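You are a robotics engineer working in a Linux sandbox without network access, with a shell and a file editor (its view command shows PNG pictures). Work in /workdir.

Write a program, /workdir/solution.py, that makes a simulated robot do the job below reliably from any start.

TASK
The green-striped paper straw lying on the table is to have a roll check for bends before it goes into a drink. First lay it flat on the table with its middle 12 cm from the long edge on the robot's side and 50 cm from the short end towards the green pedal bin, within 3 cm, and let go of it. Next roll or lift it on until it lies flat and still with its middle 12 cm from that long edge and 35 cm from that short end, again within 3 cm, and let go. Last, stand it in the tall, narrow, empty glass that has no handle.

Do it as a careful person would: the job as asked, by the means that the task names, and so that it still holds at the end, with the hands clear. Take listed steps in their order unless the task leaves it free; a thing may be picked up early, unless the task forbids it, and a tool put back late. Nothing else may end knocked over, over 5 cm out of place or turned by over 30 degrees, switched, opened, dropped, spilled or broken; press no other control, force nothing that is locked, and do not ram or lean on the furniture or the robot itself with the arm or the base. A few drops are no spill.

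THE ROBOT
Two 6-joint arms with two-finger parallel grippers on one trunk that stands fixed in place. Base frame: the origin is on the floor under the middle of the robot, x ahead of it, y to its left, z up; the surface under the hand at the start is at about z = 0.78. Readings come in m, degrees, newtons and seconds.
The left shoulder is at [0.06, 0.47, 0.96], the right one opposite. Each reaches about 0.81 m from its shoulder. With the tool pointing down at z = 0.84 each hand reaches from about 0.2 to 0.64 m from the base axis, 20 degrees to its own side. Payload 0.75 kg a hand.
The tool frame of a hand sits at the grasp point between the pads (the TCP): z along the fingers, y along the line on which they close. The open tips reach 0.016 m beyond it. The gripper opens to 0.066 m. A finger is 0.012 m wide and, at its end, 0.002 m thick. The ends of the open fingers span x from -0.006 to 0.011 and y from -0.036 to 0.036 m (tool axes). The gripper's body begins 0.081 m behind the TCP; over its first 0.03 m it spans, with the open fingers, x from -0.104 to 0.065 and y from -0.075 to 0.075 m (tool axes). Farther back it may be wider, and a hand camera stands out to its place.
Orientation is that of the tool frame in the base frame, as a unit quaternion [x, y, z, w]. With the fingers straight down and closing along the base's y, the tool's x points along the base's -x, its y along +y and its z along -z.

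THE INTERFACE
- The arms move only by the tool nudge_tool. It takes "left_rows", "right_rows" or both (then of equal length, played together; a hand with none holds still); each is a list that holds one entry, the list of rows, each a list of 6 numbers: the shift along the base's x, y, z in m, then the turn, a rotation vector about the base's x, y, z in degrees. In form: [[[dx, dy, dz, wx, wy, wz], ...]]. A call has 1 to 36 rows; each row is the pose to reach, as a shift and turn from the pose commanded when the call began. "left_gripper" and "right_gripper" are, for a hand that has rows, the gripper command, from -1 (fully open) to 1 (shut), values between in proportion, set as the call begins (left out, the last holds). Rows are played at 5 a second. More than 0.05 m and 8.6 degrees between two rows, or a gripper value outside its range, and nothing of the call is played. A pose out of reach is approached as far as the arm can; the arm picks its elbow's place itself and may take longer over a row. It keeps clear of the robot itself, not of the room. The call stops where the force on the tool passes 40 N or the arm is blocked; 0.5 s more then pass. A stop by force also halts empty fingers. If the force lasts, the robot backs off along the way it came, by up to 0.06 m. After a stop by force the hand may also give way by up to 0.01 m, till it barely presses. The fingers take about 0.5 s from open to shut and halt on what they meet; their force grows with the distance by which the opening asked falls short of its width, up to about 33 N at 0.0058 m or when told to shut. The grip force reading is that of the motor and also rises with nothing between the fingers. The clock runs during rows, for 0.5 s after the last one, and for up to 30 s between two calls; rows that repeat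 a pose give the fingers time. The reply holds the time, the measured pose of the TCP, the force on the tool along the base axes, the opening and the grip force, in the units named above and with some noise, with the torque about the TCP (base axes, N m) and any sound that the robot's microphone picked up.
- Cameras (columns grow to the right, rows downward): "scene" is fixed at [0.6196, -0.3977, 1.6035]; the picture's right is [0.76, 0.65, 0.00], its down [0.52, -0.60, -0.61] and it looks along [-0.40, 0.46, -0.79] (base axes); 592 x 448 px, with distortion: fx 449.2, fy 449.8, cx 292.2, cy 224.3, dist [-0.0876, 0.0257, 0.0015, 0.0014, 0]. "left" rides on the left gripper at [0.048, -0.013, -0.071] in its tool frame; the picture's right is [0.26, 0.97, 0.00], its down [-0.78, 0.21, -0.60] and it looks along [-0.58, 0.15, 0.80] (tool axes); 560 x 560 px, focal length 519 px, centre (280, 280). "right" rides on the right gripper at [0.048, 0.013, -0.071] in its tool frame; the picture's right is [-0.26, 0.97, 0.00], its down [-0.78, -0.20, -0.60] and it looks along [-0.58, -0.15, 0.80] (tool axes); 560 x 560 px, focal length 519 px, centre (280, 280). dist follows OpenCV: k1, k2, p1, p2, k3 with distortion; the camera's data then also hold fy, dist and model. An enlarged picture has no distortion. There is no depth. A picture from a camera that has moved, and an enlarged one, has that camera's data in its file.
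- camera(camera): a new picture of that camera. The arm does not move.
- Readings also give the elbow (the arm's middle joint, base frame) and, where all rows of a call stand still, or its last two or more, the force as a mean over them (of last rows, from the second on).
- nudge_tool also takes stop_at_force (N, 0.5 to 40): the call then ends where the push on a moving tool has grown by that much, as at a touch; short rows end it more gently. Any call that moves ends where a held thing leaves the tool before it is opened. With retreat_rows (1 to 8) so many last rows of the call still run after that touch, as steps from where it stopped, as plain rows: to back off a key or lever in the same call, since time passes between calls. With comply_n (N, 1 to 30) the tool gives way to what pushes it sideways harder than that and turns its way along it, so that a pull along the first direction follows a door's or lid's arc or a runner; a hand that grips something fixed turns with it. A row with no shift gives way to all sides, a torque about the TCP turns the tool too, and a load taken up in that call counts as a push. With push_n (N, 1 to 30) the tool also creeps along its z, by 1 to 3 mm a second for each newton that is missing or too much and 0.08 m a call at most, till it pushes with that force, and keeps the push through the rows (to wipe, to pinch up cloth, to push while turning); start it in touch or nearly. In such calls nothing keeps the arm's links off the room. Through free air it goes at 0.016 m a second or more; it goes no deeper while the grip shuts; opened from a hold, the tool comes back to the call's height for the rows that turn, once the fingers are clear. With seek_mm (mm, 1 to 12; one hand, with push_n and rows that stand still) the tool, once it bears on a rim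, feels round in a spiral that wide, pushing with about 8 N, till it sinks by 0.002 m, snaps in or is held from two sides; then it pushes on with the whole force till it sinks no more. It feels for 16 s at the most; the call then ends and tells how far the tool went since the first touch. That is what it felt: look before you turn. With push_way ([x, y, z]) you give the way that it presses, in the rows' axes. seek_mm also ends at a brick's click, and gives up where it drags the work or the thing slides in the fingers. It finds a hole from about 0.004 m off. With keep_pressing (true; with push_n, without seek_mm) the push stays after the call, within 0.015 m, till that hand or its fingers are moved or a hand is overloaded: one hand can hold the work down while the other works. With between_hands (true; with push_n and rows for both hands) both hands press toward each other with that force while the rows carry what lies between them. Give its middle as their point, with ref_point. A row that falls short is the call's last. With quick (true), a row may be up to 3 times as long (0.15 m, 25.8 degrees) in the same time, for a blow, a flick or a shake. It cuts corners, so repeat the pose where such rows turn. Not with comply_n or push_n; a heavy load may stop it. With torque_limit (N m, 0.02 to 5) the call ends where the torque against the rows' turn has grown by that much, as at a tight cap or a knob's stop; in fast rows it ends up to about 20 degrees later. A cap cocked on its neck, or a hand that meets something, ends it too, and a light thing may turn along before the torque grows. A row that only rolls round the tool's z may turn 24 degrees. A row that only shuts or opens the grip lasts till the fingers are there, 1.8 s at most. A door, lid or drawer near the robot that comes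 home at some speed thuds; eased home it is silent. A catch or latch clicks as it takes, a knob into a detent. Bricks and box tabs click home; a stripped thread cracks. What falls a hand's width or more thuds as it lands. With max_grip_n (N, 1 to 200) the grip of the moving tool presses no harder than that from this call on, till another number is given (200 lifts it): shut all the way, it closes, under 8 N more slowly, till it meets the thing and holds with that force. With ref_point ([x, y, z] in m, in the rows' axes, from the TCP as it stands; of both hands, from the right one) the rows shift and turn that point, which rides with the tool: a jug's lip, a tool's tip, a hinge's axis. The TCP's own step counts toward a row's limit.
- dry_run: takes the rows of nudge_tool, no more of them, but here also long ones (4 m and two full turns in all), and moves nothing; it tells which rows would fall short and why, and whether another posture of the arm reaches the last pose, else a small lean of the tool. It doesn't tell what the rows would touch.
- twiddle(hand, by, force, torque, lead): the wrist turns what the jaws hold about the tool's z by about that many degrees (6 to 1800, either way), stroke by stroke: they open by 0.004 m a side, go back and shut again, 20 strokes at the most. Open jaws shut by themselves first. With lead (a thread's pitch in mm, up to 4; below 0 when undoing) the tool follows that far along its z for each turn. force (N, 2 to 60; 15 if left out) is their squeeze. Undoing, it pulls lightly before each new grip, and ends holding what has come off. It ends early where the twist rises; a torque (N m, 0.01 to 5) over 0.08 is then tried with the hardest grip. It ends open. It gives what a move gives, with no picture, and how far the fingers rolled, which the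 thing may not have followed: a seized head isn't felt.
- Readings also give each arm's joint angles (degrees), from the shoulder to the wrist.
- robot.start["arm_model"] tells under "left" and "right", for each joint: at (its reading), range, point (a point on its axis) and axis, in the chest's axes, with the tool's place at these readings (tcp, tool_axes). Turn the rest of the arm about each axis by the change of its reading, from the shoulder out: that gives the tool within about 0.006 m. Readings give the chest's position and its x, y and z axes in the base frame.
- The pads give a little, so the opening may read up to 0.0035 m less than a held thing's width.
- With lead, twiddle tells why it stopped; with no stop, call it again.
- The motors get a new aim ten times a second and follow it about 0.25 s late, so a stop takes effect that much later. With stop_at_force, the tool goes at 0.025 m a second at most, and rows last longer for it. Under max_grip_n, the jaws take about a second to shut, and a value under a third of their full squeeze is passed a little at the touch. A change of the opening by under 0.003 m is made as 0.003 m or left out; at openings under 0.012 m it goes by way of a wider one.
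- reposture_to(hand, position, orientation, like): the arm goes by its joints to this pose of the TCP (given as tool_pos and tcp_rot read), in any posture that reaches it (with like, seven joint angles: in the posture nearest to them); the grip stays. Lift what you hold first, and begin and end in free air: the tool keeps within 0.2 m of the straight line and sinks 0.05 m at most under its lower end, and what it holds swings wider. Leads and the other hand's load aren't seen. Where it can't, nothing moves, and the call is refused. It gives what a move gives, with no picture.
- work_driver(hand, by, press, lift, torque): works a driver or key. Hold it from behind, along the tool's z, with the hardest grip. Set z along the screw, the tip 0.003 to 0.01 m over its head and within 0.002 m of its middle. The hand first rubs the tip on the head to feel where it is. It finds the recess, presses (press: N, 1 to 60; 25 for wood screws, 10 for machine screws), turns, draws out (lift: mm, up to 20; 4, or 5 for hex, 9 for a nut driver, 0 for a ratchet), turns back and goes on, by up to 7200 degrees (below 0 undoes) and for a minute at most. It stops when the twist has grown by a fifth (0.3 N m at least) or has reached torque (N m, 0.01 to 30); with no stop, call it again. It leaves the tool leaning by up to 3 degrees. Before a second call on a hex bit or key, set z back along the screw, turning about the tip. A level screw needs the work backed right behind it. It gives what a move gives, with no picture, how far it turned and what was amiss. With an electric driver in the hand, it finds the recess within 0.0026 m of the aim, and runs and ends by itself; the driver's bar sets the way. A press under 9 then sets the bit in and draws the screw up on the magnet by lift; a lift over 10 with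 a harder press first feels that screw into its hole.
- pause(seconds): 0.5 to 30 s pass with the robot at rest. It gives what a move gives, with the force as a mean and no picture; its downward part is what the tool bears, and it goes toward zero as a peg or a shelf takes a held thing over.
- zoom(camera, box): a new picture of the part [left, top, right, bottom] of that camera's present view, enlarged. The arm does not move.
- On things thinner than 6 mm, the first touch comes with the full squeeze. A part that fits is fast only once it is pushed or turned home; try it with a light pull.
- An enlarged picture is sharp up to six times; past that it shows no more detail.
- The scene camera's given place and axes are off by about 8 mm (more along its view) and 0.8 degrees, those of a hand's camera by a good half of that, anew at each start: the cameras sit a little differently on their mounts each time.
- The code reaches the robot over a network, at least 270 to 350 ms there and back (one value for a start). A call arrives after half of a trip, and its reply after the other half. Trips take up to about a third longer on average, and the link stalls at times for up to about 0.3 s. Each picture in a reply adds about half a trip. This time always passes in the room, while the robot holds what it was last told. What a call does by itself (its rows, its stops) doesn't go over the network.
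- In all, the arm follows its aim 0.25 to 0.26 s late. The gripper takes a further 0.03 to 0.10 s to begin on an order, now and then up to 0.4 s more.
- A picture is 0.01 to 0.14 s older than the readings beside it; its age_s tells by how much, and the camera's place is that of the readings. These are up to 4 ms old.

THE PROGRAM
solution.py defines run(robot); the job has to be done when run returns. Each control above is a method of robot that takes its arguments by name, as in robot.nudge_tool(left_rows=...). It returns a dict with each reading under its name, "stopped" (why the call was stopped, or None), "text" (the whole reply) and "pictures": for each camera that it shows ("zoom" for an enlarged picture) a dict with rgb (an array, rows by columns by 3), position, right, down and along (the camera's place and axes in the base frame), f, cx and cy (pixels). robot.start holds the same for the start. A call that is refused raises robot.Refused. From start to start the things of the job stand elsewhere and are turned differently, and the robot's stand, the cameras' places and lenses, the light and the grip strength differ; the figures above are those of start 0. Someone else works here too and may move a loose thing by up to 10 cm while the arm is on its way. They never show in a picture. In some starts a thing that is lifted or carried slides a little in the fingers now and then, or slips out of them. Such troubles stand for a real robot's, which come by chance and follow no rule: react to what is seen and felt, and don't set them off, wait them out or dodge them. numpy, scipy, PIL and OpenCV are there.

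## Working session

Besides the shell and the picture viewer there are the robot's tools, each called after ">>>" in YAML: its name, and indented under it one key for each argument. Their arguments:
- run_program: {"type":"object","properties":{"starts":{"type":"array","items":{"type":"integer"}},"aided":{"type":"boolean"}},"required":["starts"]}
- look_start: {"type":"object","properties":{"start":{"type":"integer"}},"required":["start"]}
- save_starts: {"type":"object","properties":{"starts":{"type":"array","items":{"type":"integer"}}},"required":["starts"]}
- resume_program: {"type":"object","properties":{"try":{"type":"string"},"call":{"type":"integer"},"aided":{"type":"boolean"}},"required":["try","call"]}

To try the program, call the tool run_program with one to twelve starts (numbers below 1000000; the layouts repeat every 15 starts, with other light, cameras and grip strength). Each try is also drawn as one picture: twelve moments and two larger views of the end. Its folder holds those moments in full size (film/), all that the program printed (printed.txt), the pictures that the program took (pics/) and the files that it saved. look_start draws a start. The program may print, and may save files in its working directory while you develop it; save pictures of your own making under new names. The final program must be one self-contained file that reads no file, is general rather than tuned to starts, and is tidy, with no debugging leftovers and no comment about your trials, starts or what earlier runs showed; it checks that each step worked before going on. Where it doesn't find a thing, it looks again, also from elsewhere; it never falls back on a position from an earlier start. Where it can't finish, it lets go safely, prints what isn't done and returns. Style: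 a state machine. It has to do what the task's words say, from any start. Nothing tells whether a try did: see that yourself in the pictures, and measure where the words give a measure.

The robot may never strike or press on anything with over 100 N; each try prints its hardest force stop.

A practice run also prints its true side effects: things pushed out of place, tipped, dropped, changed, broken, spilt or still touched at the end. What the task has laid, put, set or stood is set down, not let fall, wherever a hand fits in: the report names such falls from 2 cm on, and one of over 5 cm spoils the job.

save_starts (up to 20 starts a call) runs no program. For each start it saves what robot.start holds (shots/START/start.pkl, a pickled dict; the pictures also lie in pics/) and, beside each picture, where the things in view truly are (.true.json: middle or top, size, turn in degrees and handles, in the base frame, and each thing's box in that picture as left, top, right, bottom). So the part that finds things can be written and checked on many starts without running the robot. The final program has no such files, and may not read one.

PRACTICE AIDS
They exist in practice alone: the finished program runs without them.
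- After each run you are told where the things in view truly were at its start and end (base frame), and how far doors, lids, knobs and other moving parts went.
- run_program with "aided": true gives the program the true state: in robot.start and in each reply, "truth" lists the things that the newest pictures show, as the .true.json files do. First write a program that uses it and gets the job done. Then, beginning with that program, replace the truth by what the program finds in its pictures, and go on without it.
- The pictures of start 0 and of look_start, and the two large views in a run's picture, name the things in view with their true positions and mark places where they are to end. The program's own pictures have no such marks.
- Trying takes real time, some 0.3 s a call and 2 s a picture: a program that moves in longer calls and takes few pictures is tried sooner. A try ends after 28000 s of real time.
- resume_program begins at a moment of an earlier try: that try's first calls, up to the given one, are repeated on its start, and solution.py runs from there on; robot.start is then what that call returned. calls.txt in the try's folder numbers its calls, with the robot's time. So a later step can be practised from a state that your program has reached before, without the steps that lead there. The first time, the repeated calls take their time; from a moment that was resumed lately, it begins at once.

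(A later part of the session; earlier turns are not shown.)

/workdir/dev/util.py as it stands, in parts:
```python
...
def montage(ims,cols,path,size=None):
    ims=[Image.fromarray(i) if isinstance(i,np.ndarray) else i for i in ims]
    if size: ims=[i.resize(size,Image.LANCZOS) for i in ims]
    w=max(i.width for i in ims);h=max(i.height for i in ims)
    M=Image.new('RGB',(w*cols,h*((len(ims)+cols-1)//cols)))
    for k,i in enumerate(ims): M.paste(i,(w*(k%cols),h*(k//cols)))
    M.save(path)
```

>>> run_program:
  starts: [0,2,5,6,8,14,17,23,26,27,28,29]
  aided: true

```text
start 0: the program ran to its end; ended at 31 s after 18 calls; force stops 0; side effects: none; picture: runs/006_start0/film.png
truly, at the start (base frame, m): paper straw middle [0.44, 0.128, 0.783], turned -90.0 degrees; table front strip top [0.325, 0.35, 0.78], turned -90.0 degrees; tall glass middle [0.35, -0.155, 0.855], turned -70.0 degrees; artificial flower bunch middle [0.594, 0.158, 0.877], turned -90.0 degrees; woven flower basket middle [0.607, 0.165, 0.826], turned -90.0 degrees; clear plastic tub middle [0.6, 0.35, 0.812], turned -88.0 degrees; coconut jelly middle [0.599, 0.35, 0.79]; spoon middle [0.57, -0.092, 0.789], turned -4.0 degrees; teaspoon middle [0.54, -0.262, 0.787], turned 5.0 degrees; dial middle [0.54, -0.362, 0.828], turned to 0.0 degrees (shut 0.0, open 355.0)
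truly, at the end (base frame, m): paper straw middle [0.44, 0.128, 0.783], turned -90.0 degrees; table front strip top [0.325, 0.35, 0.78], turned -90.0 degrees; dial middle [0.54, -0.362, 0.828], turned to 0.0 degrees (shut 0.0, open 355.0); kitchen timer middle [0.54, -0.362, 0.797], turned -90.0 degrees; tall glass middle [0.35, -0.155, 0.855], turned -70.0 degrees; clear plastic tub middle [0.6, 0.35, 0.812], turned -88.0 degrees; coconut jelly middle [0.599, 0.35, 0.79]; teaspoon middle [0.54, -0.262, 0.787], turned 5.0 degrees
truly, parts that move: dial turns from 0 (shut) to 355 (open) degrees: 0 at the start, 0 to 0 on the way, 0 at the end
left [ 0.3654      0.2027      1.08       -0.11688229 -0.57343826] [ 0.    -0.    -0.002  0.001  0.115] [ -0.  96. -41.] [41.2, 9.8, 0.0, 73.9, 0.1, 96.8, 41.0]
left [0.3001 0.4701 1.0802 0.     0.    ] [ 0.007 -0.001  0.006 -0.227 -0.342] [-0. 95. -0.] [-0.4, -20.7, 0.0, 106.0, 0.8, 95.1, -0.5]
right [ 0.2697     -0.1062      1.08        0.00137511 -0.34379015] [-0.    -0.    -0.001 -0.001  0.115] [ 0. 97. 60.] [60.0, 12.5, 0.0, 70.1, 0.1, 97.7, 59.9]
right [  0.33  -0.22   1.08  90.   -15.  ] [ 0.001  0.005 -0.005 -0.462 -0.956] [-11. 106. -43.] [47.8, 11.6, 0.0, 73.7, -9.0, 108.3, -44.0]
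right [  0.3   -0.42   1.1   90.   -22.  ] [0.002 0.002 0.005 0.334 0.89 ] [-19. 104. -67.] [27.1, -16.4, 0.0, 101.2, -19.4, 104.3, -66.5]
right [  0.42  -0.4    1.1  -80.   -15.  ] [-0.001 -0.006  0.002  0.246  0.461] [15. 99. 84.] [2.4, 3.9, 0.0, 78.3, 14.3, 102.1, 84.9]
right [ 0.3001 -0.4699  1.0802  0.      0.    ] [ 1.000e-03  2.000e-03  2.000e-03 -3.590e-01 -1.493e+00] [ 0. 95.  1.] [-0.4, -21.3, 0.0, 107.4, 1.1, 95.4, 0.0]
left [  0.33   0.13   1.06 -90.     0.  ] [-0.009  0.003 -0.003  0.808  0.318] [-0. 93. 37.] [51.9, 13.5, 0.0, 72.8, 0.8, 93.9, -37.4]
left [  0.38   0.27   1.06 -70.   -15.  ] [ 0.002 -0.004 -0.007 -0.986 -0.637] [  9. 104.  35.] [36.6, 13.1, 0.0, 75.5, -8.4, 104.6, -35.7]
left [0.3001 0.4701 1.0802 0.     0.    ] [0.002 0.001 0.009 0.231 0.232] [-0. 95.  0.] [0.7, -22.0, 0.0, 106.6, -1.2, 95.2, 0.7]

start 2: the program crashed; ended at 0 s after 0 calls; force stops 0; side effects: none; picture: runs/006_start2/film.png
truly, at the start (base frame, m): paper straw middle [0.373, 0.083, 0.783], turned -90.0 degrees; tall glass middle [0.393, -0.282, 0.855], turned -74.0 degrees; artificial flower bunch middle [0.594, 0.057, 0.877], turned -90.0 degrees; woven flower basket middle [0.607, 0.065, 0.826], turned -90.0 degrees; clear plastic tub middle [0.6, 0.25, 0.812], turned -88.0 degrees; spoon middle [0.6, -0.17, 0.789], turned -4.0 degrees; coconut jelly middle [0.599, 0.25, 0.79]; teaspoon middle [0.57, -0.34, 0.787], turned 5.0 degrees; dial middle [0.57, -0.44, 0.828], turned to 0.0 degrees (shut 0.0, open 355.0); serving spoon middle [0.63, -0.235, 0.791], turned 3.0 degrees; bar spoon middle [0.64, -0.295, 0.784], turned -2.0 degrees
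truly, at the end (base frame, m): paper straw middle [0.373, 0.083, 0.783], turned -90.0 degrees; tall glass middle [0.393, -0.282, 0.855], turned -74.0 degrees; artificial flower bunch middle [0.594, 0.057, 0.877], turned -90.0 degrees; woven flower basket middle [0.607, 0.065, 0.826], turned -90.0 degrees; clear plastic tub middle [0.6, 0.25, 0.812], turned -88.0 degrees; spoon middle [0.6, -0.17, 0.789], turned -4.0 degrees; coconut jelly middle [0.599, 0.25, 0.79]; teaspoon middle [0.57, -0.34, 0.787], turned 5.0 degrees; dial middle [0.57, -0.44, 0.828], turned to 0.0 degrees (shut 0.0, open 355.0); serving spoon middle [0.63, -0.235, 0.791], turned 3.0 degrees; bar spoon middle [0.64, -0.295, 0.784], turned -2.0 degrees
truly, parts that move: dial turns from 0 (shut) to 355 (open) degrees: 0 at the start, 0 to 0 on the way, 0 at the end
Traceback (most recent call last):
  File "solution.py", line 139, in run
    up(L); go(L,L.rest); up(R)
    ~~^^^
  File "solution.py", line 138, in up
    p=a.pose; p[2]=max(p[2],1.08); go(a,p)
                                   ~~^^^^^
  File "solution.py", line 136, in go
    a.move(p); print(a.side,p,np.round(a.pose-p,3),np.round(a.posture(a.pose)[2]),a.reading[a.side+'_joint angles'])
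    ~~~~~~^^^
  File "solution.py", line 112, in move
    raise Hindered(f"the {self.side} arm has no straight way to {np.round(goal, 3)}")
<run_path>.Hindered: the left arm has no straight way to [ 0.353  0.02   1.08  -0.117 -0.459]

start 5: the program ran to its end; ended at 32 s after 18 calls; force stops 0; side effects: none; picture: runs/006_start5/film.png
truly, at the start (base frame, m): paper straw middle [0.438, 0.217, 0.783], turned -90.0 degrees; table front strip top [0.425, 0.35, 0.78], turned -90.0 degrees; tall glass top [0.496, -0.122, 0.794], turned -129.0 degrees; tall glass middle [0.496, -0.122, 0.855], turned -129.0 degrees; artificial flower bunch middle [0.694, 0.157, 0.877], turned -90.0 degrees; woven flower basket middle [0.707, 0.165, 0.826], turned -90.0 degrees; clear plastic tub middle [0.7, 0.35, 0.812], turned -88.0 degrees; coconut jelly middle [0.699, 0.35, 0.79]
truly, at the end (base frame, m): paper straw middle [0.438, 0.217, 0.783], turned -90.0 degrees; table front strip top [0.425, 0.35, 0.78], turned -90.0 degrees; tall glass top [0.496, -0.122, 0.794], turned -129.0 degrees; dial middle [0.64, -0.379, 0.828], turned to 0.0 degrees (shut 0.0, open 355.0)
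truly, parts that move: dial turns from 0 (shut) to 355 (open) degrees: 0 at the start, 0 to 0 on the way, 0 at the end
left [ 0.3784      0.1783      1.08       -0.1168844  -0.45897065] [ 0.    -0.001 -0.001  0.002  0.115] [ -0.  99. -42.] [42.4, 15.3, 0.0, 65.9, 0.2, 99.1, 42.3]
left [0.3001 0.4701 1.08   0.     0.    ] [ 0.003 -0.002  0.003 -0.113 -0.228] [-0. 94. -0.] [-0.3, -21.6, 0.0, 107.5, 0.8, 94.4, -0.4]
right [ 0.2797     -0.0771      1.08        0.00183346 -0.45838579] [-0.001 -0.001 -0.001  0.113  0.114] [  0. 101.  61.] [60.8, 19.3, 0.0, 60.1, 0.2, 101.0, 60.7]
right [  0.33  -0.22   1.08  90.   -15.  ] [ 0.002  0.004 -0.005 -0.556 -1.051] [-11. 106. -43.] [47.6, 11.7, 0.0, 73.5, -9.1, 108.5, -44.1]
right [  0.3   -0.42   1.1   90.   -22.  ] [0.003 0.002 0.007 0.428 1.303] [-19. 104. -67.] [26.8, -16.5, 0.0, 100.8, -19.1, 104.3, -66.9]
right [  0.42  -0.4    1.1  -80.   -15.  ] [-0.001 -0.004 -0.     0.397  0.388] [15. 99. 84.] [2.8, 3.8, 0.0, 79.0, 14.3, 101.4, 85.0]
right [ 0.3001 -0.4699  1.08    0.      0.    ] [-1.000e-03  1.000e-03  4.000e-03 -2.530e-01 -1.951e+00] [ 0. 96.  0.] [-0.8, -21.2, 0.0, 107.0, 1.3, 96.2, -0.4]
left [  0.33   0.13   1.06 -90.     0.  ] [-0.002  0.006  0.002  0.81   0.076] [-0. 95. 38.] [50.9, 14.1, 0.0, 71.1, 0.7, 95.2, -38.3]
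left [  0.38   0.27   1.06 -70.   -15.  ] [ 1.000e-03 -9.000e-03 -8.000e-03 -1.128e+00 -3.230e-01] [  9. 104.  35.] [37.2, 13.3, 0.0, 75.5, -8.3, 104.1, -35.2]
left [0.3001 0.4701 1.08   0.     0.    ] [ 0.     0.002  0.007 -0.001 -0.115] [ 0. 95.  0.] [0.3, -22.1, 0.0, 107.0, -0.9, 95.3, 0.2]

start 6: the program ran to its end; ended at 33 s after 18 calls; force stops 0; side effects: none; picture: runs/006_start6/film.png
truly, at the start (base frame, m): paper straw middle [0.516, 0.046, 0.783], turned -90.0 degrees; table front strip top [0.425, 0.3, 0.78], turned -90.0 degrees; tall glass middle [0.417, -0.204, 0.855], turned 27.0 degrees; dial middle [0.64, -0.361, 0.828], turned to 0.0 degrees (shut 0.0, open 355.0); kitchen timer middle [0.64, -0.361, 0.797], turned -90.0 degrees; teaspoon middle [0.64, -0.261, 0.787], turned 5.0 degrees; artificial flower bunch middle [0.694, 0.108, 0.877], turned -90.0 degrees
truly, at the end (base frame, m): paper straw middle [0.516, 0.046, 0.783], turned -90.0 degrees; table front strip top [0.425, 0.3, 0.78], turned -90.0 degrees; tall glass middle [0.417, -0.204, 0.855], turned 27.0 degrees; dial middle [0.64, -0.361, 0.828], turned to 0.0 degrees (shut 0.0, open 355.0)
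truly, parts that move: dial turns from 0 (shut) to 355 (open) degrees: 0 at the start, 0 to 0 on the way, 0 at the end
left [ 0.2846      0.0562      1.08       -0.11700262 -0.34462605] [-0.002  0.001  0.003 -0.112  0.231] [ -0. 104. -61.] [61.5, 24.2, 0.0, 51.6, 0.4, 103.8, 61.4]
left [0.2999 0.47   1.08   0.     0.    ] [ 0.005 -0.002  0.003  0.004 -0.573] [-0. 95. -0.] [-0.3, -21.0, 0.0, 106.9, 0.8, 94.7, -0.2]
right [ 0.384      -0.2782      1.08        0.11630853 -0.57331164] [-0.001 -0.001 -0.003  0.001 -0.458] [ 1. 95. 30.] [30.5, 3.8, 0.0, 82.1, 0.3, 95.1, 30.4]
right [  0.33  -0.22   1.08  90.   -15.  ] [ 0.001 -0.     0.006 -0.752  0.927] [-10. 107. -43.] [47.1, 9.5, 0.0, 74.1, -8.7, 107.7, -44.2]
right [  0.3   -0.42   1.1   90.   -22.  ] [ 0.003  0.005 -0.003  0.533  0.319] [-20. 103. -65.] [27.6, -15.3, 0.0, 101.9, -19.4, 103.8, -66.2]
right [  0.42  -0.4    1.1  -80.   -15.  ] [ 0.    -0.004 -0.001  0.392  0.007] [15. 98. 84.] [2.6, 4.4, 0.0, 78.5, 14.7, 101.8, 85.0]
right [ 0.2999 -0.47    1.08    0.      0.    ] [ 0.000e+00  1.000e-03  4.000e-03 -3.680e-01 -1.496e+00] [ 0. 96.  1.] [-1.3, -21.4, 0.0, 107.1, 1.8, 95.8, -0.8]
left [  0.33   0.13   1.06 -90.     0.  ] [-0.004  0.005 -0.002  0.81   0.077] [-0. 94. 38.] [51.4, 13.7, 0.0, 72.3, 0.4, 94.3, -37.8]
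left [  0.38   0.27   1.06 -70.   -15.  ] [ 0.003 -0.007 -0.006 -1.102 -0.033] [  9. 104.  35.] [36.8, 13.2, 0.0, 75.1, -8.2, 104.5, -35.6]
left [0.2999 0.47   1.08   0.     0.    ] [ 0.     0.001  0.007 -0.003 -0.344] [ 0. 95.  0.] [0.6, -22.0, 0.0, 106.9, -1.0, 95.5, 0.4]

start 8: the program ran to its end; ended at 32 s after 18 calls; force stops 0; side effects: none; picture: runs/006_start8/film.png
truly, at the start (base frame, m): paper straw middle [0.405, 0.245, 0.783], turned -90.0 degrees; table front strip top [0.325, 0.3, 0.78], turned -90.0 degrees; tall glass middle [0.308, -0.174, 0.855], turned 73.0 degrees; teaspoon middle [0.54, -0.258, 0.787], turned 5.0 degrees; dial middle [0.54, -0.358, 0.828], turned to 0.0 degrees (shut 0.0, open 355.0); spoon middle [0.57, -0.088, 0.789], turned -4.0 degrees; kitchen timer middle [0.54, -0.358, 0.797], turned -90.0 degrees; artificial flower bunch middle [0.594, 0.108, 0.877], turned -90.0 degrees; bar spoon middle [0.61, -0.213, 0.784], turned -2.0 degrees; serving spoon middle [0.6, -0.153, 0.791], turned 3.0 degrees; woven flower basket middle [0.607, 0.115, 0.826], turned -90.0 degrees
truly, at the end (base frame, m): paper straw middle [0.405, 0.245, 0.783], turned -90.0 degrees; table front strip top [0.325, 0.3, 0.78], turned -90.0 degrees; dial middle [0.54, -0.358, 0.828], turned to 0.0 degrees (shut 0.0, open 355.0); tall glass middle [0.308, -0.174, 0.855], turned 73.0 degrees; kitchen timer middle [0.54, -0.358, 0.797], turned -90.0 degrees; glass mug middle [0.562, 0.732, 0.846], turned 110.0 degrees; clear plastic tub middle [0.6, 0.3, 0.812], turned -88.0 degrees
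truly, parts that move: dial turns from 0 (shut) to 355 (open) degrees: 0 at the start, 0 to 0 on the way, 0 at the end
left [ 0.2616      0.1249      1.08       -0.11631225 -0.34437205] [ 0.     0.    -0.002  0.001  0.   ] [ -0.  96. -59.] [59.6, 8.4, 0.0, 75.9, 0.2, 96.2, 59.5]
left [0.3001 0.4701 1.08   0.     0.    ] [ 0.005 -0.003  0.003  0.006 -0.573] [-0. 95. -1.] [-0.1, -21.1, 0.0, 107.1, 1.1, 94.7, -0.1]
right [ 0.3229     -0.1452      1.08        0.11642498 -0.45884367] [-0.001 -0.001 -0.005  0.    -0.   ] [ 0. 97. 51.] [51.0, 12.0, 0.0, 71.6, 0.1, 97.2, 50.8]
right [  0.33  -0.22   1.08  90.   -15.  ] [ 0.005  0.005 -0.    -0.842 -0.653] [-11. 107. -43.] [47.1, 12.4, 0.0, 71.6, -8.7, 109.7, -44.4]
right [  0.3   -0.42   1.1   90.   -22.  ] [-1.000e-03 -2.000e-03  9.000e-03  8.050e-01  1.301e+00] [-19. 105. -68.] [26.7, -17.6, 0.0, 101.5, -19.4, 104.3, -67.5]
right [  0.42  -0.4    1.1  -80.   -15.  ] [ 0.    -0.001 -0.002  0.238  0.229] [15. 98. 85.] [3.0, 4.1, 0.0, 79.1, 14.7, 101.0, 85.4]
right [ 0.3001 -0.4699  1.08    0.      0.    ] [ 1.000e-03  0.000e+00  3.000e-03 -3.660e-01 -1.724e+00] [ 0. 96.  0.] [-1.1, -21.0, 0.0, 107.0, 1.5, 95.7, -0.6]
left [  0.33   0.13   1.06 -90.     0.  ] [-0.006  0.007 -0.002  0.646  0.401] [-0. 93. 38.] [51.2, 13.3, 0.0, 73.0, 0.8, 93.9, -38.2]
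left [  0.38   0.27   1.06 -70.   -15.  ] [ 0.002 -0.007 -0.005 -1.085 -0.376] [  9. 104.  35.] [36.8, 13.3, 0.0, 74.8, -8.2, 105.0, -35.6]
left [0.3001 0.4701 1.08   0.     0.    ] [ 0.002  0.001  0.005 -0.003 -0.344] [ 0. 95.  0.] [0.6, -21.6, 0.0, 107.0, -1.0, 95.1, 0.4]

start 14: the program ran to its end; ended at 33 s after 18 calls; force stops 0; side effects: none; picture: runs/006_start14/film.png
truly, at the start (base frame, m): paper straw middle [0.485, 0.132, 0.783], turned -90.0 degrees; table front strip top [0.375, 0.3, 0.78], turned -90.0 degrees; tall glass top [0.364, -0.196, 0.794], turned -120.0 degrees; tall glass middle [0.364, -0.196, 0.855], turned -120.0 degrees; dial middle [0.59, -0.34, 0.828], turned to 0.0 degrees (shut 0.0, open 355.0); kitchen timer middle [0.59, -0.34, 0.797], turned -90.0 degrees; teaspoon middle [0.59, -0.24, 0.787], turned 5.0 degrees; artificial flower bunch middle [0.644, 0.108, 0.877], turned -90.0 degrees; bar spoon middle [0.66, -0.195, 0.784], turned -2.0 degrees; spoon middle [0.62, -0.07, 0.789], turned -4.0 degrees; serving spoon middle [0.65, -0.135, 0.791], turned 3.0 degrees; woven flower basket middle [0.657, 0.115, 0.826], turned -90.0 degrees; clear plastic tub middle [0.65, 0.3, 0.812], turned -88.0 degrees; coconut jelly middle [0.649, 0.3, 0.79]
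truly, at the end (base frame, m): paper straw middle [0.485, 0.132, 0.783], turned -90.0 degrees; table front strip top [0.375, 0.3, 0.78], turned -90.0 degrees; tall glass top [0.364, -0.196, 0.794], turned -120.0 degrees; tall glass middle [0.364, -0.196, 0.855], turned -120.0 degrees; dial middle [0.59, -0.34, 0.828], turned to 0.0 degrees (shut 0.0, open 355.0); kitchen timer middle [0.59, -0.34, 0.797], turned -90.0 degrees
truly, parts that move: dial turns from 0 (shut) to 355 (open) degrees: 0 at the start, 0 to 0 on the way, 0 at the end
left [ 0.327       0.1356      1.08       -0.0017189  -0.34379943] [-0.     0.001  0.002  0.002  0.344] [  0.  99. -51.] [51.3, 14.0, 0.0, 67.4, 0.0, 98.6, 51.3]
left [0.3001 0.4699 1.08   0.     0.    ] [ 0.004 -0.005  0.001  0.003 -0.573] [-0. 94. -1.] [0.5, -21.2, 0.0, 107.4, 0.7, 94.4, 0.5]
right [ 0.4141     -0.2439      1.08        0.1159658  -0.45871945] [ 0.001  0.001 -0.001 -0.     0.115] [ 0. 98. 32.] [32.6, 13.0, 0.0, 69.3, 0.0, 98.2, 32.4]
right [  0.33  -0.22   1.08  90.   -15.  ] [ 0.003  0.003 -0.005 -0.75  -0.477] [-11. 106. -43.] [47.3, 11.3, 0.0, 73.9, -9.0, 107.9, -44.0]
right [  0.3   -0.42   1.1   90.   -22.  ] [0.    0.003 0.007 0.523 0.889] [-19. 105. -66.] [27.7, -16.7, 0.0, 101.1, -19.5, 104.5, -66.4]
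right [  0.42  -0.4    1.1  -80.   -15.  ] [-0.002 -0.005  0.001  0.578  0.369] [15. 99. 84.] [2.6, 3.7, 0.0, 78.9, 14.4, 101.8, 84.9]
right [ 0.3001 -0.4701  1.08    0.      0.    ] [ 1.000e-03  0.000e+00 -0.000e+00 -4.750e-01 -1.381e+00] [ 0. 95.  1.] [-1.1, -21.3, 0.0, 107.8, 1.4, 95.0, -0.5]
left [  0.33   0.13   1.06 -90.     0.  ] [-0.006  0.007 -0.     0.322  0.322] [-0. 94. 38.] [51.2, 13.2, 0.0, 72.8, 0.8, 94.3, -38.4]
left [  0.38   0.27   1.06 -70.   -15.  ] [ 0.003 -0.007 -0.001 -0.893  0.015] [  9. 105.  35.] [36.9, 13.2, 0.0, 74.2, -8.3, 105.2, -35.4]
left [0.3001 0.4699 1.08   0.     0.    ] [ 0.002  0.003  0.     0.11  -1.031] [ 0. 95.  1.] [-0.3, -21.3, 0.0, 107.8, -0.5, 94.6, -0.3]

start 17: the program ran to its end; ended at 34 s after 18 calls; force stops 0; side effects: none; picture: runs/006_start17/film.png
truly, at the start (base frame, m): paper straw middle [0.373, 0.083, 0.783], turned -90.0 degrees; table front strip top [0.325, 0.25, 0.78], turned -90.0 degrees; tall glass top [0.393, -0.282, 0.794], turned -74.0 degrees; tall glass middle [0.393, -0.282, 0.855], turned -74.0 degrees; artificial flower bunch middle [0.594, 0.057, 0.877], turned -90.0 degrees; dial middle [0.57, -0.44, 0.828], turned to 0.0 degrees (shut 0.0, open 355.0); kitchen timer middle [0.57, -0.44, 0.797], turned -90.0 degrees; woven flower basket middle [0.607, 0.065, 0.826], turned -90.0 degrees; teaspoon middle [0.57, -0.34, 0.787], turned 5.0 degrees; clear plastic tub middle [0.6, 0.25, 0.812], turned -88.0 degrees; coconut jelly middle [0.599, 0.25, 0.79]; bar spoon middle [0.64, -0.295, 0.784], turned -2.0 degrees; spoon middle [0.6, -0.17, 0.789], turned -4.0 degrees; serving spoon middle [0.63, -0.235, 0.791], turned 3.0 degrees
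truly, at the end (base frame, m): paper straw middle [0.373, 0.083, 0.783], turned -90.0 degrees; table front strip top [0.325, 0.25, 0.78], turned -90.0 degrees; tall glass top [0.393, -0.282, 0.794], turned -74.0 degrees; tall glass middle [0.393, -0.282, 0.855], turned -74.0 degrees; dial middle [0.57, -0.44, 0.828], turned to 0.0 degrees (shut 0.0, open 355.0); kitchen timer middle [0.57, -0.44, 0.797], turned -90.0 degrees; glass mug middle [0.562, 0.682, 0.846], turned 110.0 degrees; teaspoon middle [0.57, -0.34, 0.787], turned 5.0 degrees
truly, parts that move: dial turns from 0 (shut) to 355 (open) degrees: 0 at the start, 0 to 0 on the way, 0 at the end
left [ 0.3477      0.0675      1.08       -0.11734406 -0.45910038] [-0.001 -0.002  0.004 -0.112  0.345] [ -0. 111. -54.] [54.5, 33.3, 0.0, 36.0, 0.2, 110.6, 54.3]
left [0.2999 0.4701 1.0801 0.     0.    ] [ 0.004 -0.002  0.003 -0.225 -0.686] [-0. 95. -0.] [-0.3, -21.1, 0.0, 107.1, 0.7, 94.8, -0.5]
right [ 0.4079     -0.3568      1.08        0.1159658  -0.45871945] [-0.     0.001 -0.003 -0.116 -0.229] [ 0. 94. 18.] [18.0, 1.7, 0.0, 84.7, 0.2, 94.3, 17.9]
right [  0.33  -0.22   1.08  90.   -15.  ] [ 0.    -0.002  0.005 -0.362  0.695] [-10. 106. -44.] [47.4, 9.0, 0.0, 75.1, -9.3, 107.0, -44.3]
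right [  0.3   -0.42   1.1   90.   -22.  ] [ 0.002  0.006 -0.001  0.246  0.317] [-20. 104. -65.] [28.0, -15.4, 0.0, 101.6, -19.4, 104.2, -65.5]
right [  0.42  -0.4    1.1  -80.   -15.  ] [ 0.001 -0.004 -0.004  0.601  0.192] [15. 98. 84.] [2.6, 4.4, 0.0, 79.0, 14.5, 101.2, 84.7]
right [ 0.2999 -0.4699  1.0801  0.      0.    ] [-0.     0.002  0.004 -0.25  -1.494] [ 0. 96.  1.] [-1.0, -21.5, 0.0, 107.0, 1.6, 96.0, -0.6]
left [  0.33   0.13   1.06 -90.     0.  ] [-0.004  0.006 -0.001  0.971  0.319] [-0. 94. 38.] [51.1, 13.7, 0.0, 72.1, 0.7, 94.4, -38.0]
left [  0.38   0.27   1.06 -70.   -15.  ] [ 0.002 -0.009 -0.008 -1.142 -0.481] [  9. 104.  35.] [37.0, 13.7, 0.0, 75.0, -8.2, 104.6, -35.4]
left [0.2999 0.4701 1.0801 0.     0.    ] [ 0.     0.004  0.008  0.111 -0.343] [ 0. 96.  1.] [0.0, -22.0, 0.0, 106.7, -1.1, 95.7, -0.1]

start 23: the program ran to its end; ended at 33 s after 18 calls; force stops 0; side effects: none; picture: runs/006_start23/film.png
truly, at the start (base frame, m): paper straw middle [0.405, 0.245, 0.783], turned -90.0 degrees; table front strip top [0.325, 0.3, 0.78], turned -90.0 degrees; tall glass middle [0.308, -0.174, 0.855], turned 73.0 degrees; teaspoon middle [0.54, -0.258, 0.787], turned 5.0 degrees; dial middle [0.54, -0.358, 0.828], turned to 0.0 degrees (shut 0.0, open 355.0); kitchen timer middle [0.54, -0.358, 0.797], turned -90.0 degrees; spoon middle [0.57, -0.088, 0.789], turned -4.0 degrees; artificial flower bunch middle [0.594, 0.107, 0.877], turned -90.0 degrees; bar spoon middle [0.61, -0.213, 0.784], turned -2.0 degrees; serving spoon middle [0.6, -0.153, 0.791], turned 3.0 degrees; woven flower basket middle [0.607, 0.115, 0.826], turned -90.0 degrees; ice cube middle [0.722, -0.083, 0.796], turned -145.0 degrees; clear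 plastic tub middle [0.6, 0.3, 0.812], turned -88.0 degrees; ice cube middle [0.722, -0.042, 0.796], turned 143.0 degrees; coconut jelly middle [0.599, 0.3, 0.79]; ice cube middle [0.75, -0.063, 0.796], turned -73.0 degrees
truly, at the end (base frame, m): paper straw middle [0.405, 0.245, 0.783], turned -90.0 degrees; table front strip top [0.325, 0.3, 0.78], turned -90.0 degrees; dial middle [0.54, -0.358, 0.828], turned to 0.0 degrees (shut 0.0, open 355.0); tall glass middle [0.308, -0.174, 0.855], turned 73.0 degrees; kitchen timer middle [0.54, -0.358, 0.797], turned -90.0 degrees; glass mug middle [0.562, 0.732, 0.846], turned 110.0 degrees; clear plastic tub middle [0.6, 0.3, 0.812], turned -88.0 degrees
truly, parts that move: dial turns from 0 (shut) to 355 (open) degrees: 0 at the start, 0 to 0 on the way, 0 at the end
left [ 0.3362      0.1106      1.08       -0.1168844  -0.45897065] [-0.001 -0.     0.002  0.003  0.345] [ -0. 102. -52.] [52.5, 20.0, 0.0, 58.3, 0.3, 101.5, 52.3]
left [0.3    0.4699 1.08   0.     0.    ] [ 0.005 -0.     0.     0.002 -0.458] [-0. 94. -0.] [-0.4, -21.1, 0.0, 107.5, 0.6, 94.1, -0.4]
right [ 0.3775     -0.1791      1.08        0.11642498 -0.45884367] [ 0.001  0.001 -0.005  0.001 -0.229] [ 0. 98. 42.] [42.4, 15.6, 0.0, 66.4, 0.2, 98.8, 42.3]
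right [  0.33  -0.22   1.08  90.   -15.  ] [ 0.002  0.003  0.001 -0.857 -0.232] [-10. 107. -43.] [47.3, 11.4, 0.0, 72.6, -8.6, 109.0, -44.2]
right [  0.3   -0.42   1.1   90.   -22.  ] [-0.     0.002  0.007  0.667  0.81 ] [-19. 105. -67.] [27.4, -16.7, 0.0, 101.1, -19.5, 104.7, -66.9]
right [  0.42  -0.4    1.1  -80.   -15.  ] [-0.001 -0.005 -0.002  0.486  0.216] [15. 98. 84.] [2.5, 3.8, 0.0, 79.4, 14.5, 101.1, 84.6]
right [ 0.3    -0.4701  1.08    0.      0.    ] [-0.000e+00  1.000e-03  2.000e-03 -4.750e-01 -1.381e+00] [ 0. 95.  1.] [-0.8, -21.5, 0.0, 107.6, 1.4, 95.3, -0.3]
left [  0.33   0.13   1.06 -90.     0.  ] [-0.005  0.004  0.002  0.648  0.159] [-0. 94. 38.] [51.5, 13.8, 0.0, 71.6, 0.5, 94.8, -37.8]
left [  0.38   0.27   1.06 -70.   -15.  ] [ 0.004 -0.005 -0.007 -1.074 -0.311] [  9. 104.  35.] [36.4, 13.6, 0.0, 74.9, -8.1, 104.7, -35.9]
left [0.3    0.4699 1.08   0.     0.    ] [-0.001  0.002  0.006  0.225 -0.456] [ 0. 95.  0.] [0.3, -22.2, 0.0, 107.2, -1.0, 95.5, 0.4]

start 26: the program ran to its end; ended at 32 s after 18 calls; force stops 0; side effects: none; picture: runs/006_start26/film.png
truly, at the start (base frame, m): paper straw middle [0.316, 0.257, 0.783], turned -90.0 degrees; table front strip top [0.375, 0.35, 0.78], turned -90.0 degrees; tall glass middle [0.375, -0.215, 0.855], turned 143.0 degrees; dial middle [0.59, -0.297, 0.828], turned to 0.0 degrees (shut 0.0, open 355.0); teaspoon middle [0.59, -0.197, 0.787], turned 5.0 degrees; kitchen timer middle [0.59, -0.297, 0.797], turned -90.0 degrees; spoon middle [0.62, -0.027, 0.789], turned -4.0 degrees; bar spoon middle [0.66, -0.152, 0.784], turned -2.0 degrees; serving spoon middle [0.65, -0.092, 0.791], turned 3.0 degrees; artificial flower bunch middle [0.644, 0.157, 0.877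], turned -90.0 degrees; woven flower basket middle [0.657, 0.165, 0.826], turned -90.0 degrees
truly, at the end (base frame, m): paper straw middle [0.316, 0.257, 0.783], turned -90.0 degrees; table front strip top [0.375, 0.35, 0.78], turned -90.0 degrees; tall glass middle [0.375, -0.215, 0.855], turned 143.0 degrees; dial middle [0.59, -0.297, 0.828], turned to 0.0 degrees (shut 0.0, open 355.0); kitchen timer middle [0.59, -0.297, 0.797], turned -90.0 degrees
truly, parts that move: dial turns from 0 (shut) to 355 (open) degrees: 0 at the start, 0 to 0 on the way, 0 at the end
left [ 0.3035      0.1834      1.08       -0.11550964 -0.22965196] [-0.001  0.    -0.005 -0.    -0.115] [ -0.  94. -49.] [49.7, 3.6, 0.0, 82.7, 0.0, 94.3, 49.6]
left [0.3    0.47   1.0799 0.     0.    ] [ 0.003 -0.001  0.007 -0.226 -0.342] [-0. 95. -0.] [-0.5, -21.6, 0.0, 106.7, 0.9, 95.3, -0.7]
right [ 0.3836    -0.1661     1.08       0.2314767 -0.4595422] [ 0.001  0.     0.002 -0.002  0.46 ] [  0. 100.  43.] [43.1, 18.1, 0.0, 61.4, 0.1, 100.6, 42.9]
right [  0.33  -0.22   1.08  90.   -15.  ] [ 0.003  0.004 -0.007 -0.655 -1.366] [-11. 106. -43.] [47.7, 11.6, 0.0, 73.9, -9.5, 108.0, -43.8]
right [  0.3   -0.42   1.1   90.   -22.  ] [-1.000e-03  2.000e-03  7.000e-03  3.690e-01  1.304e+00] [-19. 105. -67.] [27.2, -16.7, 0.0, 101.0, -19.1, 104.7, -66.8]
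right [  0.42  -0.4    1.1  -80.   -15.  ] [-0.001 -0.005  0.003  0.386  0.476] [15. 99. 84.] [2.5, 3.8, 0.0, 78.4, 14.4, 101.9, 85.0]
right [ 0.3    -0.47    1.0799  0.      0.    ] [ 1.000e-03  1.000e-03 -1.000e-03 -4.750e-01 -1.838e+00] [ 0. 95.  1.] [-0.5, -21.0, 0.0, 107.7, 1.0, 95.1, -0.1]
left [  0.33   0.13   1.06 -90.     0.  ] [-0.002  0.005 -0.002  0.808  0.4  ] [-0. 94. 38.] [51.0, 14.0, 0.0, 71.9, 0.9, 94.3, -38.2]
left [  0.38   0.27   1.06 -70.   -15.  ] [ 0.002 -0.009 -0.007 -0.964 -0.664] [  9. 104.  35.] [37.1, 13.8, 0.0, 74.7, -8.2, 105.0, -35.3]
left [0.3    0.47   1.0799 0.     0.    ] [ 0.002  0.004  0.009 -0.001 -0.115] [ 0. 96.  1.] [-0.1, -21.9, 0.0, 106.5, -1.1, 95.5, -0.2]

start 27: the program ran to its end; ended at 33 s after 18 calls; force stops 0; side effects: none; picture: runs/006_start27/film.png
truly, at the start (base frame, m): paper straw middle [0.432, 0.132, 0.783], turned -90.0 degrees; table front strip top [0.375, 0.3, 0.78], turned -90.0 degrees; tall glass middle [0.456, -0.248, 0.855], turned -17.0 degrees; dial middle [0.59, -0.338, 0.828], turned to 0.0 degrees (shut 0.0, open 355.0); artificial flower bunch middle [0.644, 0.107, 0.877], turned -90.0 degrees; teaspoon middle [0.59, -0.238, 0.787], turned 5.0 degrees; kitchen timer middle [0.59, -0.338, 0.797], turned -90.0 degrees; woven flower basket middle [0.657, 0.115, 0.826], turned -90.0 degrees; spoon middle [0.62, -0.068, 0.789], turned -4.0 degrees; bar spoon middle [0.66, -0.193, 0.784], turned -2.0 degrees; clear plastic tub middle [0.65, 0.3, 0.812], turned -88.0 degrees; serving spoon middle [0.65, -0.133, 0.791], turned 3.0 degrees; coconut jelly middle [0.649, 0.3, 0.79]
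truly, at the end (base frame, m): paper straw middle [0.432, 0.132, 0.783], turned -90.0 degrees; table front strip top [0.375, 0.3, 0.78], turned -90.0 degrees; tall glass middle [0.456, -0.248, 0.855], turned -17.0 degrees; dial middle [0.59, -0.338, 0.828], turned to 0.0 degrees (shut 0.0, open 355.0); kitchen timer middle [0.59, -0.338, 0.797], turned -90.0 degrees
truly, parts that move: dial turns from 0 (shut) to 355 (open) degrees: 0 at the start, 0 to 0 on the way, 0 at the end
left [ 0.3352      0.1147      1.08       -0.00229185 -0.45839817] [-0.001 -0.001  0.001  0.003  0.344] [ -0. 101. -52.] [52.2, 19.1, 0.0, 59.9, 0.4, 100.8, 52.2]
left [0.3    0.47   1.0799 0.     0.    ] [ 0.005 -0.002  0.002 -0.226 -0.686] [-0. 95. -0.] [0.1, -21.0, 0.0, 107.2, 0.6, 94.6, -0.1]
right [ 0.3688     -0.1973      1.08        0.11688229 -0.57343826] [ 0.     0.001 -0.004  0.001 -0.229] [ 1. 97. 41.] [41.4, 11.3, 0.0, 72.4, 0.3, 97.2, 41.3]
right [  0.33  -0.22   1.08  90.   -15.  ] [ 0.004  0.002 -0.001 -0.92  -0.402] [-10. 107. -43.] [47.1, 11.5, 0.0, 72.9, -8.8, 108.7, -44.2]
right [  0.3   -0.42   1.1   90.   -22.  ] [-1.000e-03  2.000e-03  8.000e-03  9.200e-01  1.064e+00] [-19. 105. -67.] [27.5, -17.0, 0.0, 101.3, -19.3, 104.5, -66.9]
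right [  0.42  -0.4    1.1  -80.   -15.  ] [-0.    -0.005 -0.002  0.365  0.493] [15. 98. 84.] [2.6, 3.8, 0.0, 79.3, 14.4, 101.0, 84.7]
right [ 0.3    -0.47    1.0799  0.      0.    ] [-0.000e+00  1.000e-03  2.000e-03 -4.730e-01 -1.609e+00] [ 0. 95.  1.] [-0.6, -21.4, 0.0, 107.5, 1.1, 95.5, 0.0]
left [  0.33   0.13   1.06 -90.     0.  ] [-0.004  0.006 -0.001  0.809  0.402] [-0. 94. 38.] [51.2, 13.5, 0.0, 72.5, 0.6, 94.0, -38.1]
left [  0.38   0.27   1.06 -70.   -15.  ] [ 0.003 -0.008 -0.006 -0.934 -0.123] [  9. 104.  35.] [36.9, 13.5, 0.0, 74.7, -8.1, 104.7, -35.5]
left [0.3    0.47   1.0799 0.     0.    ] [ 0.     0.003  0.007 -0.118 -0.459] [ 0. 95.  1.] [0.0, -21.9, 0.0, 107.0, -0.8, 95.5, -0.1]

start 28: the program ran to its end; ended at 32 s after 18 calls; force stops 0; side effects: none; picture: runs/006_start28/film.png
truly, at the start (base frame, m): paper straw middle [0.498, 0.128, 0.783], turned -90.0 degrees; table front strip top [0.425, 0.3, 0.78], turned -90.0 degrees; tall glass middle [0.5, -0.198, 0.855], turned -11.0 degrees; artificial flower bunch middle [0.694, 0.107, 0.877], turned -90.0 degrees
truly, at the end (base frame, m): paper straw middle [0.498, 0.128, 0.783], turned -90.0 degrees; table front strip top [0.425, 0.3, 0.78], turned -90.0 degrees; tall glass middle [0.5, -0.198, 0.855], turned -11.0 degrees; dial middle [0.64, -0.36, 0.828], turned to 0.0 degrees (shut 0.0, open 355.0)
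truly, parts that move: dial turns from 0 (shut) to 355 (open) degrees: 0 at the start, 0 to 0 on the way, 0 at the end
left [ 0.3255      0.1407      1.08       -0.00183346 -0.45838579] [-0.001  0.    -0.002  0.001  0.   ] [ -0.  98. -51.] [51.1, 13.2, 0.0, 69.2, 0.3, 98.0, 51.1]
left [0.3001 0.47   1.08   0.     0.    ] [ 0.004 -0.     0.004 -0.113 -0.343] [ 0. 95.  0.] [-0.5, -21.4, 0.0, 107.0, 0.7, 94.7, -0.6]
right [ 0.3065     -0.1771      1.0931      0.11631225 -0.34437205] [ 0.     0.001 -0.    -0.001 -0.114] [ 0. 98. 50.] [49.9, 5.5, 0.0, 76.9, 0.2, 98.1, 49.8]
right [  0.33  -0.22   1.08  90.   -15.  ] [ 0.    -0.001  0.004 -0.95   0.358] [-10. 107. -43.] [47.2, 9.6, 0.0, 74.4, -8.9, 107.8, -43.9]
right [  0.3   -0.42   1.1   90.   -22.  ] [ 0.003  0.004 -0.003  0.608  0.081] [-20. 103. -66.] [27.8, -15.7, 0.0, 102.3, -19.7, 103.6, -66.0]
right [  0.42  -0.4    1.1  -80.   -15.  ] [-0.001 -0.004 -0.004  0.431  0.122] [15. 98. 84.] [2.5, 3.9, 0.0, 79.5, 14.7, 101.0, 84.7]
right [ 0.3001 -0.47    1.08    0.      0.    ] [ 1.000e-03  2.000e-03  3.000e-03 -1.320e-01 -1.148e+00] [ 0. 95.  1.] [-1.0, -21.4, 0.0, 107.2, 1.7, 95.4, -0.8]
left [  0.33   0.13   1.06 -90.     0.  ] [-0.004  0.003  0.     0.483  0.565] [-0. 94. 38.] [51.3, 13.8, 0.0, 71.8, 0.8, 94.3, -38.2]
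left [  0.38   0.27   1.06 -70.   -15.  ] [ 0.002 -0.007 -0.007 -0.796 -0.755] [  9. 104.  35.] [36.8, 13.7, 0.0, 74.9, -8.1, 105.0, -35.3]
left [0.3001 0.47   1.08   0.     0.    ] [ 0.002  0.004  0.007 -0.001 -0.115] [ 0. 95.  1.] [0.0, -22.0, 0.0, 106.9, -1.2, 95.2, -0.1]

start 29: the program ran to its end; ended at 33 s after 18 calls; force stops 0; side effects: none; picture: runs/006_start29/film.png
truly, at the start (base frame, m): paper straw middle [0.485, 0.132, 0.783], turned -90.0 degrees; table front strip top [0.375, 0.3, 0.78], turned -90.0 degrees; tall glass top [0.364, -0.196, 0.794], turned -120.0 degrees; tall glass middle [0.364, -0.196, 0.855], turned -120.0 degrees; teaspoon middle [0.59, -0.24, 0.787], turned 5.0 degrees; dial middle [0.59, -0.34, 0.828], turned to 0.0 degrees (shut 0.0, open 355.0); kitchen timer middle [0.59, -0.34, 0.797], turned -90.0 degrees; spoon middle [0.62, -0.07, 0.789], turned -4.0 degrees; artificial flower bunch middle [0.644, 0.107, 0.877], turned -90.0 degrees; bar spoon middle [0.66, -0.195, 0.784], turned -2.0 degrees; serving spoon middle [0.65, -0.135, 0.791], turned 3.0 degrees; woven flower basket middle [0.657, 0.115, 0.826], turned -90.0 degrees; clear plastic tub middle [0.65, 0.3, 0.812], turned -88.0 degrees; ice cube middle [0.772, -0.065, 0.796], turned -145.0 degrees; coconut jelly middle [0.649, 0.3, 0.79]
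truly, at the end (base frame, m): paper straw middle [0.485, 0.132, 0.783], turned -90.0 degrees; table front strip top [0.375, 0.3, 0.78], turned -90.0 degrees; tall glass middle [0.364, -0.196, 0.855], turned -120.0 degrees; dial middle [0.59, -0.34, 0.828], turned to 0.0 degrees (shut 0.0, open 355.0); kitchen timer middle [0.59, -0.34, 0.797], turned -90.0 degrees
truly, parts that move: dial turns from 0 (shut) to 355 (open) degrees: 0 at the start, 0 to 0 on the way, 0 at the end
left [ 0.3272      0.1356      1.08       -0.11642498 -0.45884367] [-0.001  0.001  0.002  0.002  0.115] [ -0.  99. -51.] [51.4, 14.0, 0.0, 67.3, 0.3, 98.8, 51.2]
left [0.3001 0.4701 1.08   0.     0.    ] [ 0.005 -0.003  0.    -0.227 -0.457] [-0. 94. -0.] [0.1, -21.2, 0.0, 107.6, 0.6, 94.0, -0.1]
right [ 0.3828     -0.1675      1.08        0.11642498 -0.45884367] [ 0.001  0.001 -0.004  0.114 -0.   ] [  0. 100.  43.] [43.1, 18.1, 0.0, 62.4, 0.1, 100.1, 42.9]
right [  0.33  -0.22   1.08  90.   -15.  ] [ 4.000e-03  3.000e-03 -1.000e-03 -1.097e+00 -6.480e-01] [-11. 107. -43.] [47.2, 11.6, 0.0, 72.7, -8.9, 109.0, -43.9]
right [  0.3   -0.42   1.1   90.   -22.  ] [-3.000e-03  1.000e-03  8.000e-03  8.910e-01  1.224e+00] [-19. 105. -67.] [27.3, -17.3, 0.0, 101.4, -19.2, 104.8, -67.1]
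right [  0.42  -0.4    1.1  -80.   -15.  ] [ 0.001 -0.004 -0.001  0.128  0.417] [15. 98. 84.] [2.7, 4.1, 0.0, 78.8, 14.5, 101.1, 85.1]
right [ 0.3001 -0.4699  1.08    0.      0.    ] [ 0.000e+00  1.000e-03  2.000e-03 -3.610e-01 -1.723e+00] [ 0. 96.  1.] [-0.6, -21.2, 0.0, 107.4, 1.2, 95.6, -0.3]
left [  0.33   0.13   1.06 -90.     0.  ] [-0.004  0.007  0.001  0.806  0.724] [-0. 94. 38.] [50.9, 13.3, 0.0, 72.4, 1.0, 94.2, -38.2]
left [  0.38   0.27   1.06 -70.   -15.  ] [ 0.002 -0.009 -0.004 -1.15  -0.296] [  9. 105.  35.] [37.2, 13.3, 0.0, 74.7, -8.5, 104.9, -35.2]
left [0.3001 0.4701 1.08   0.     0.    ] [ 0.     0.004  0.005  0.111 -0.802] [ 0. 95.  1.] [-0.5, -21.7, 0.0, 107.2, -0.5, 95.3, -0.6]
```

```bash
cd /workdir; ls runs/006_start8/pics/*.png; python3 - <<'EOF'
import sys; sys.path.insert(0,'dev')
from util import *
fs=sorted(glob.glob('runs/006_start8/pics/*.png'))[3:]
montage([Image.open(f) for f in fs],4,'/tmp/m0.png',(400,400))
EOF
```

```text
runs/006_start8/pics/000_left.png
runs/006_start8/pics/000_right.png
runs/006_start8/pics/000_scene.png
runs/006_start8/pics/006_right.png
runs/006_start8/pics/008_right.png
runs/006_start8/pics/011_right.png
runs/006_start8/pics/015_left.png
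runs/006_start8/pics/017_left.png
runs/006_start8/pics/020_scene.png
runs/006_start8/pics/021_zoom.png
runs/006_start8/pics/022_zoom.png
```

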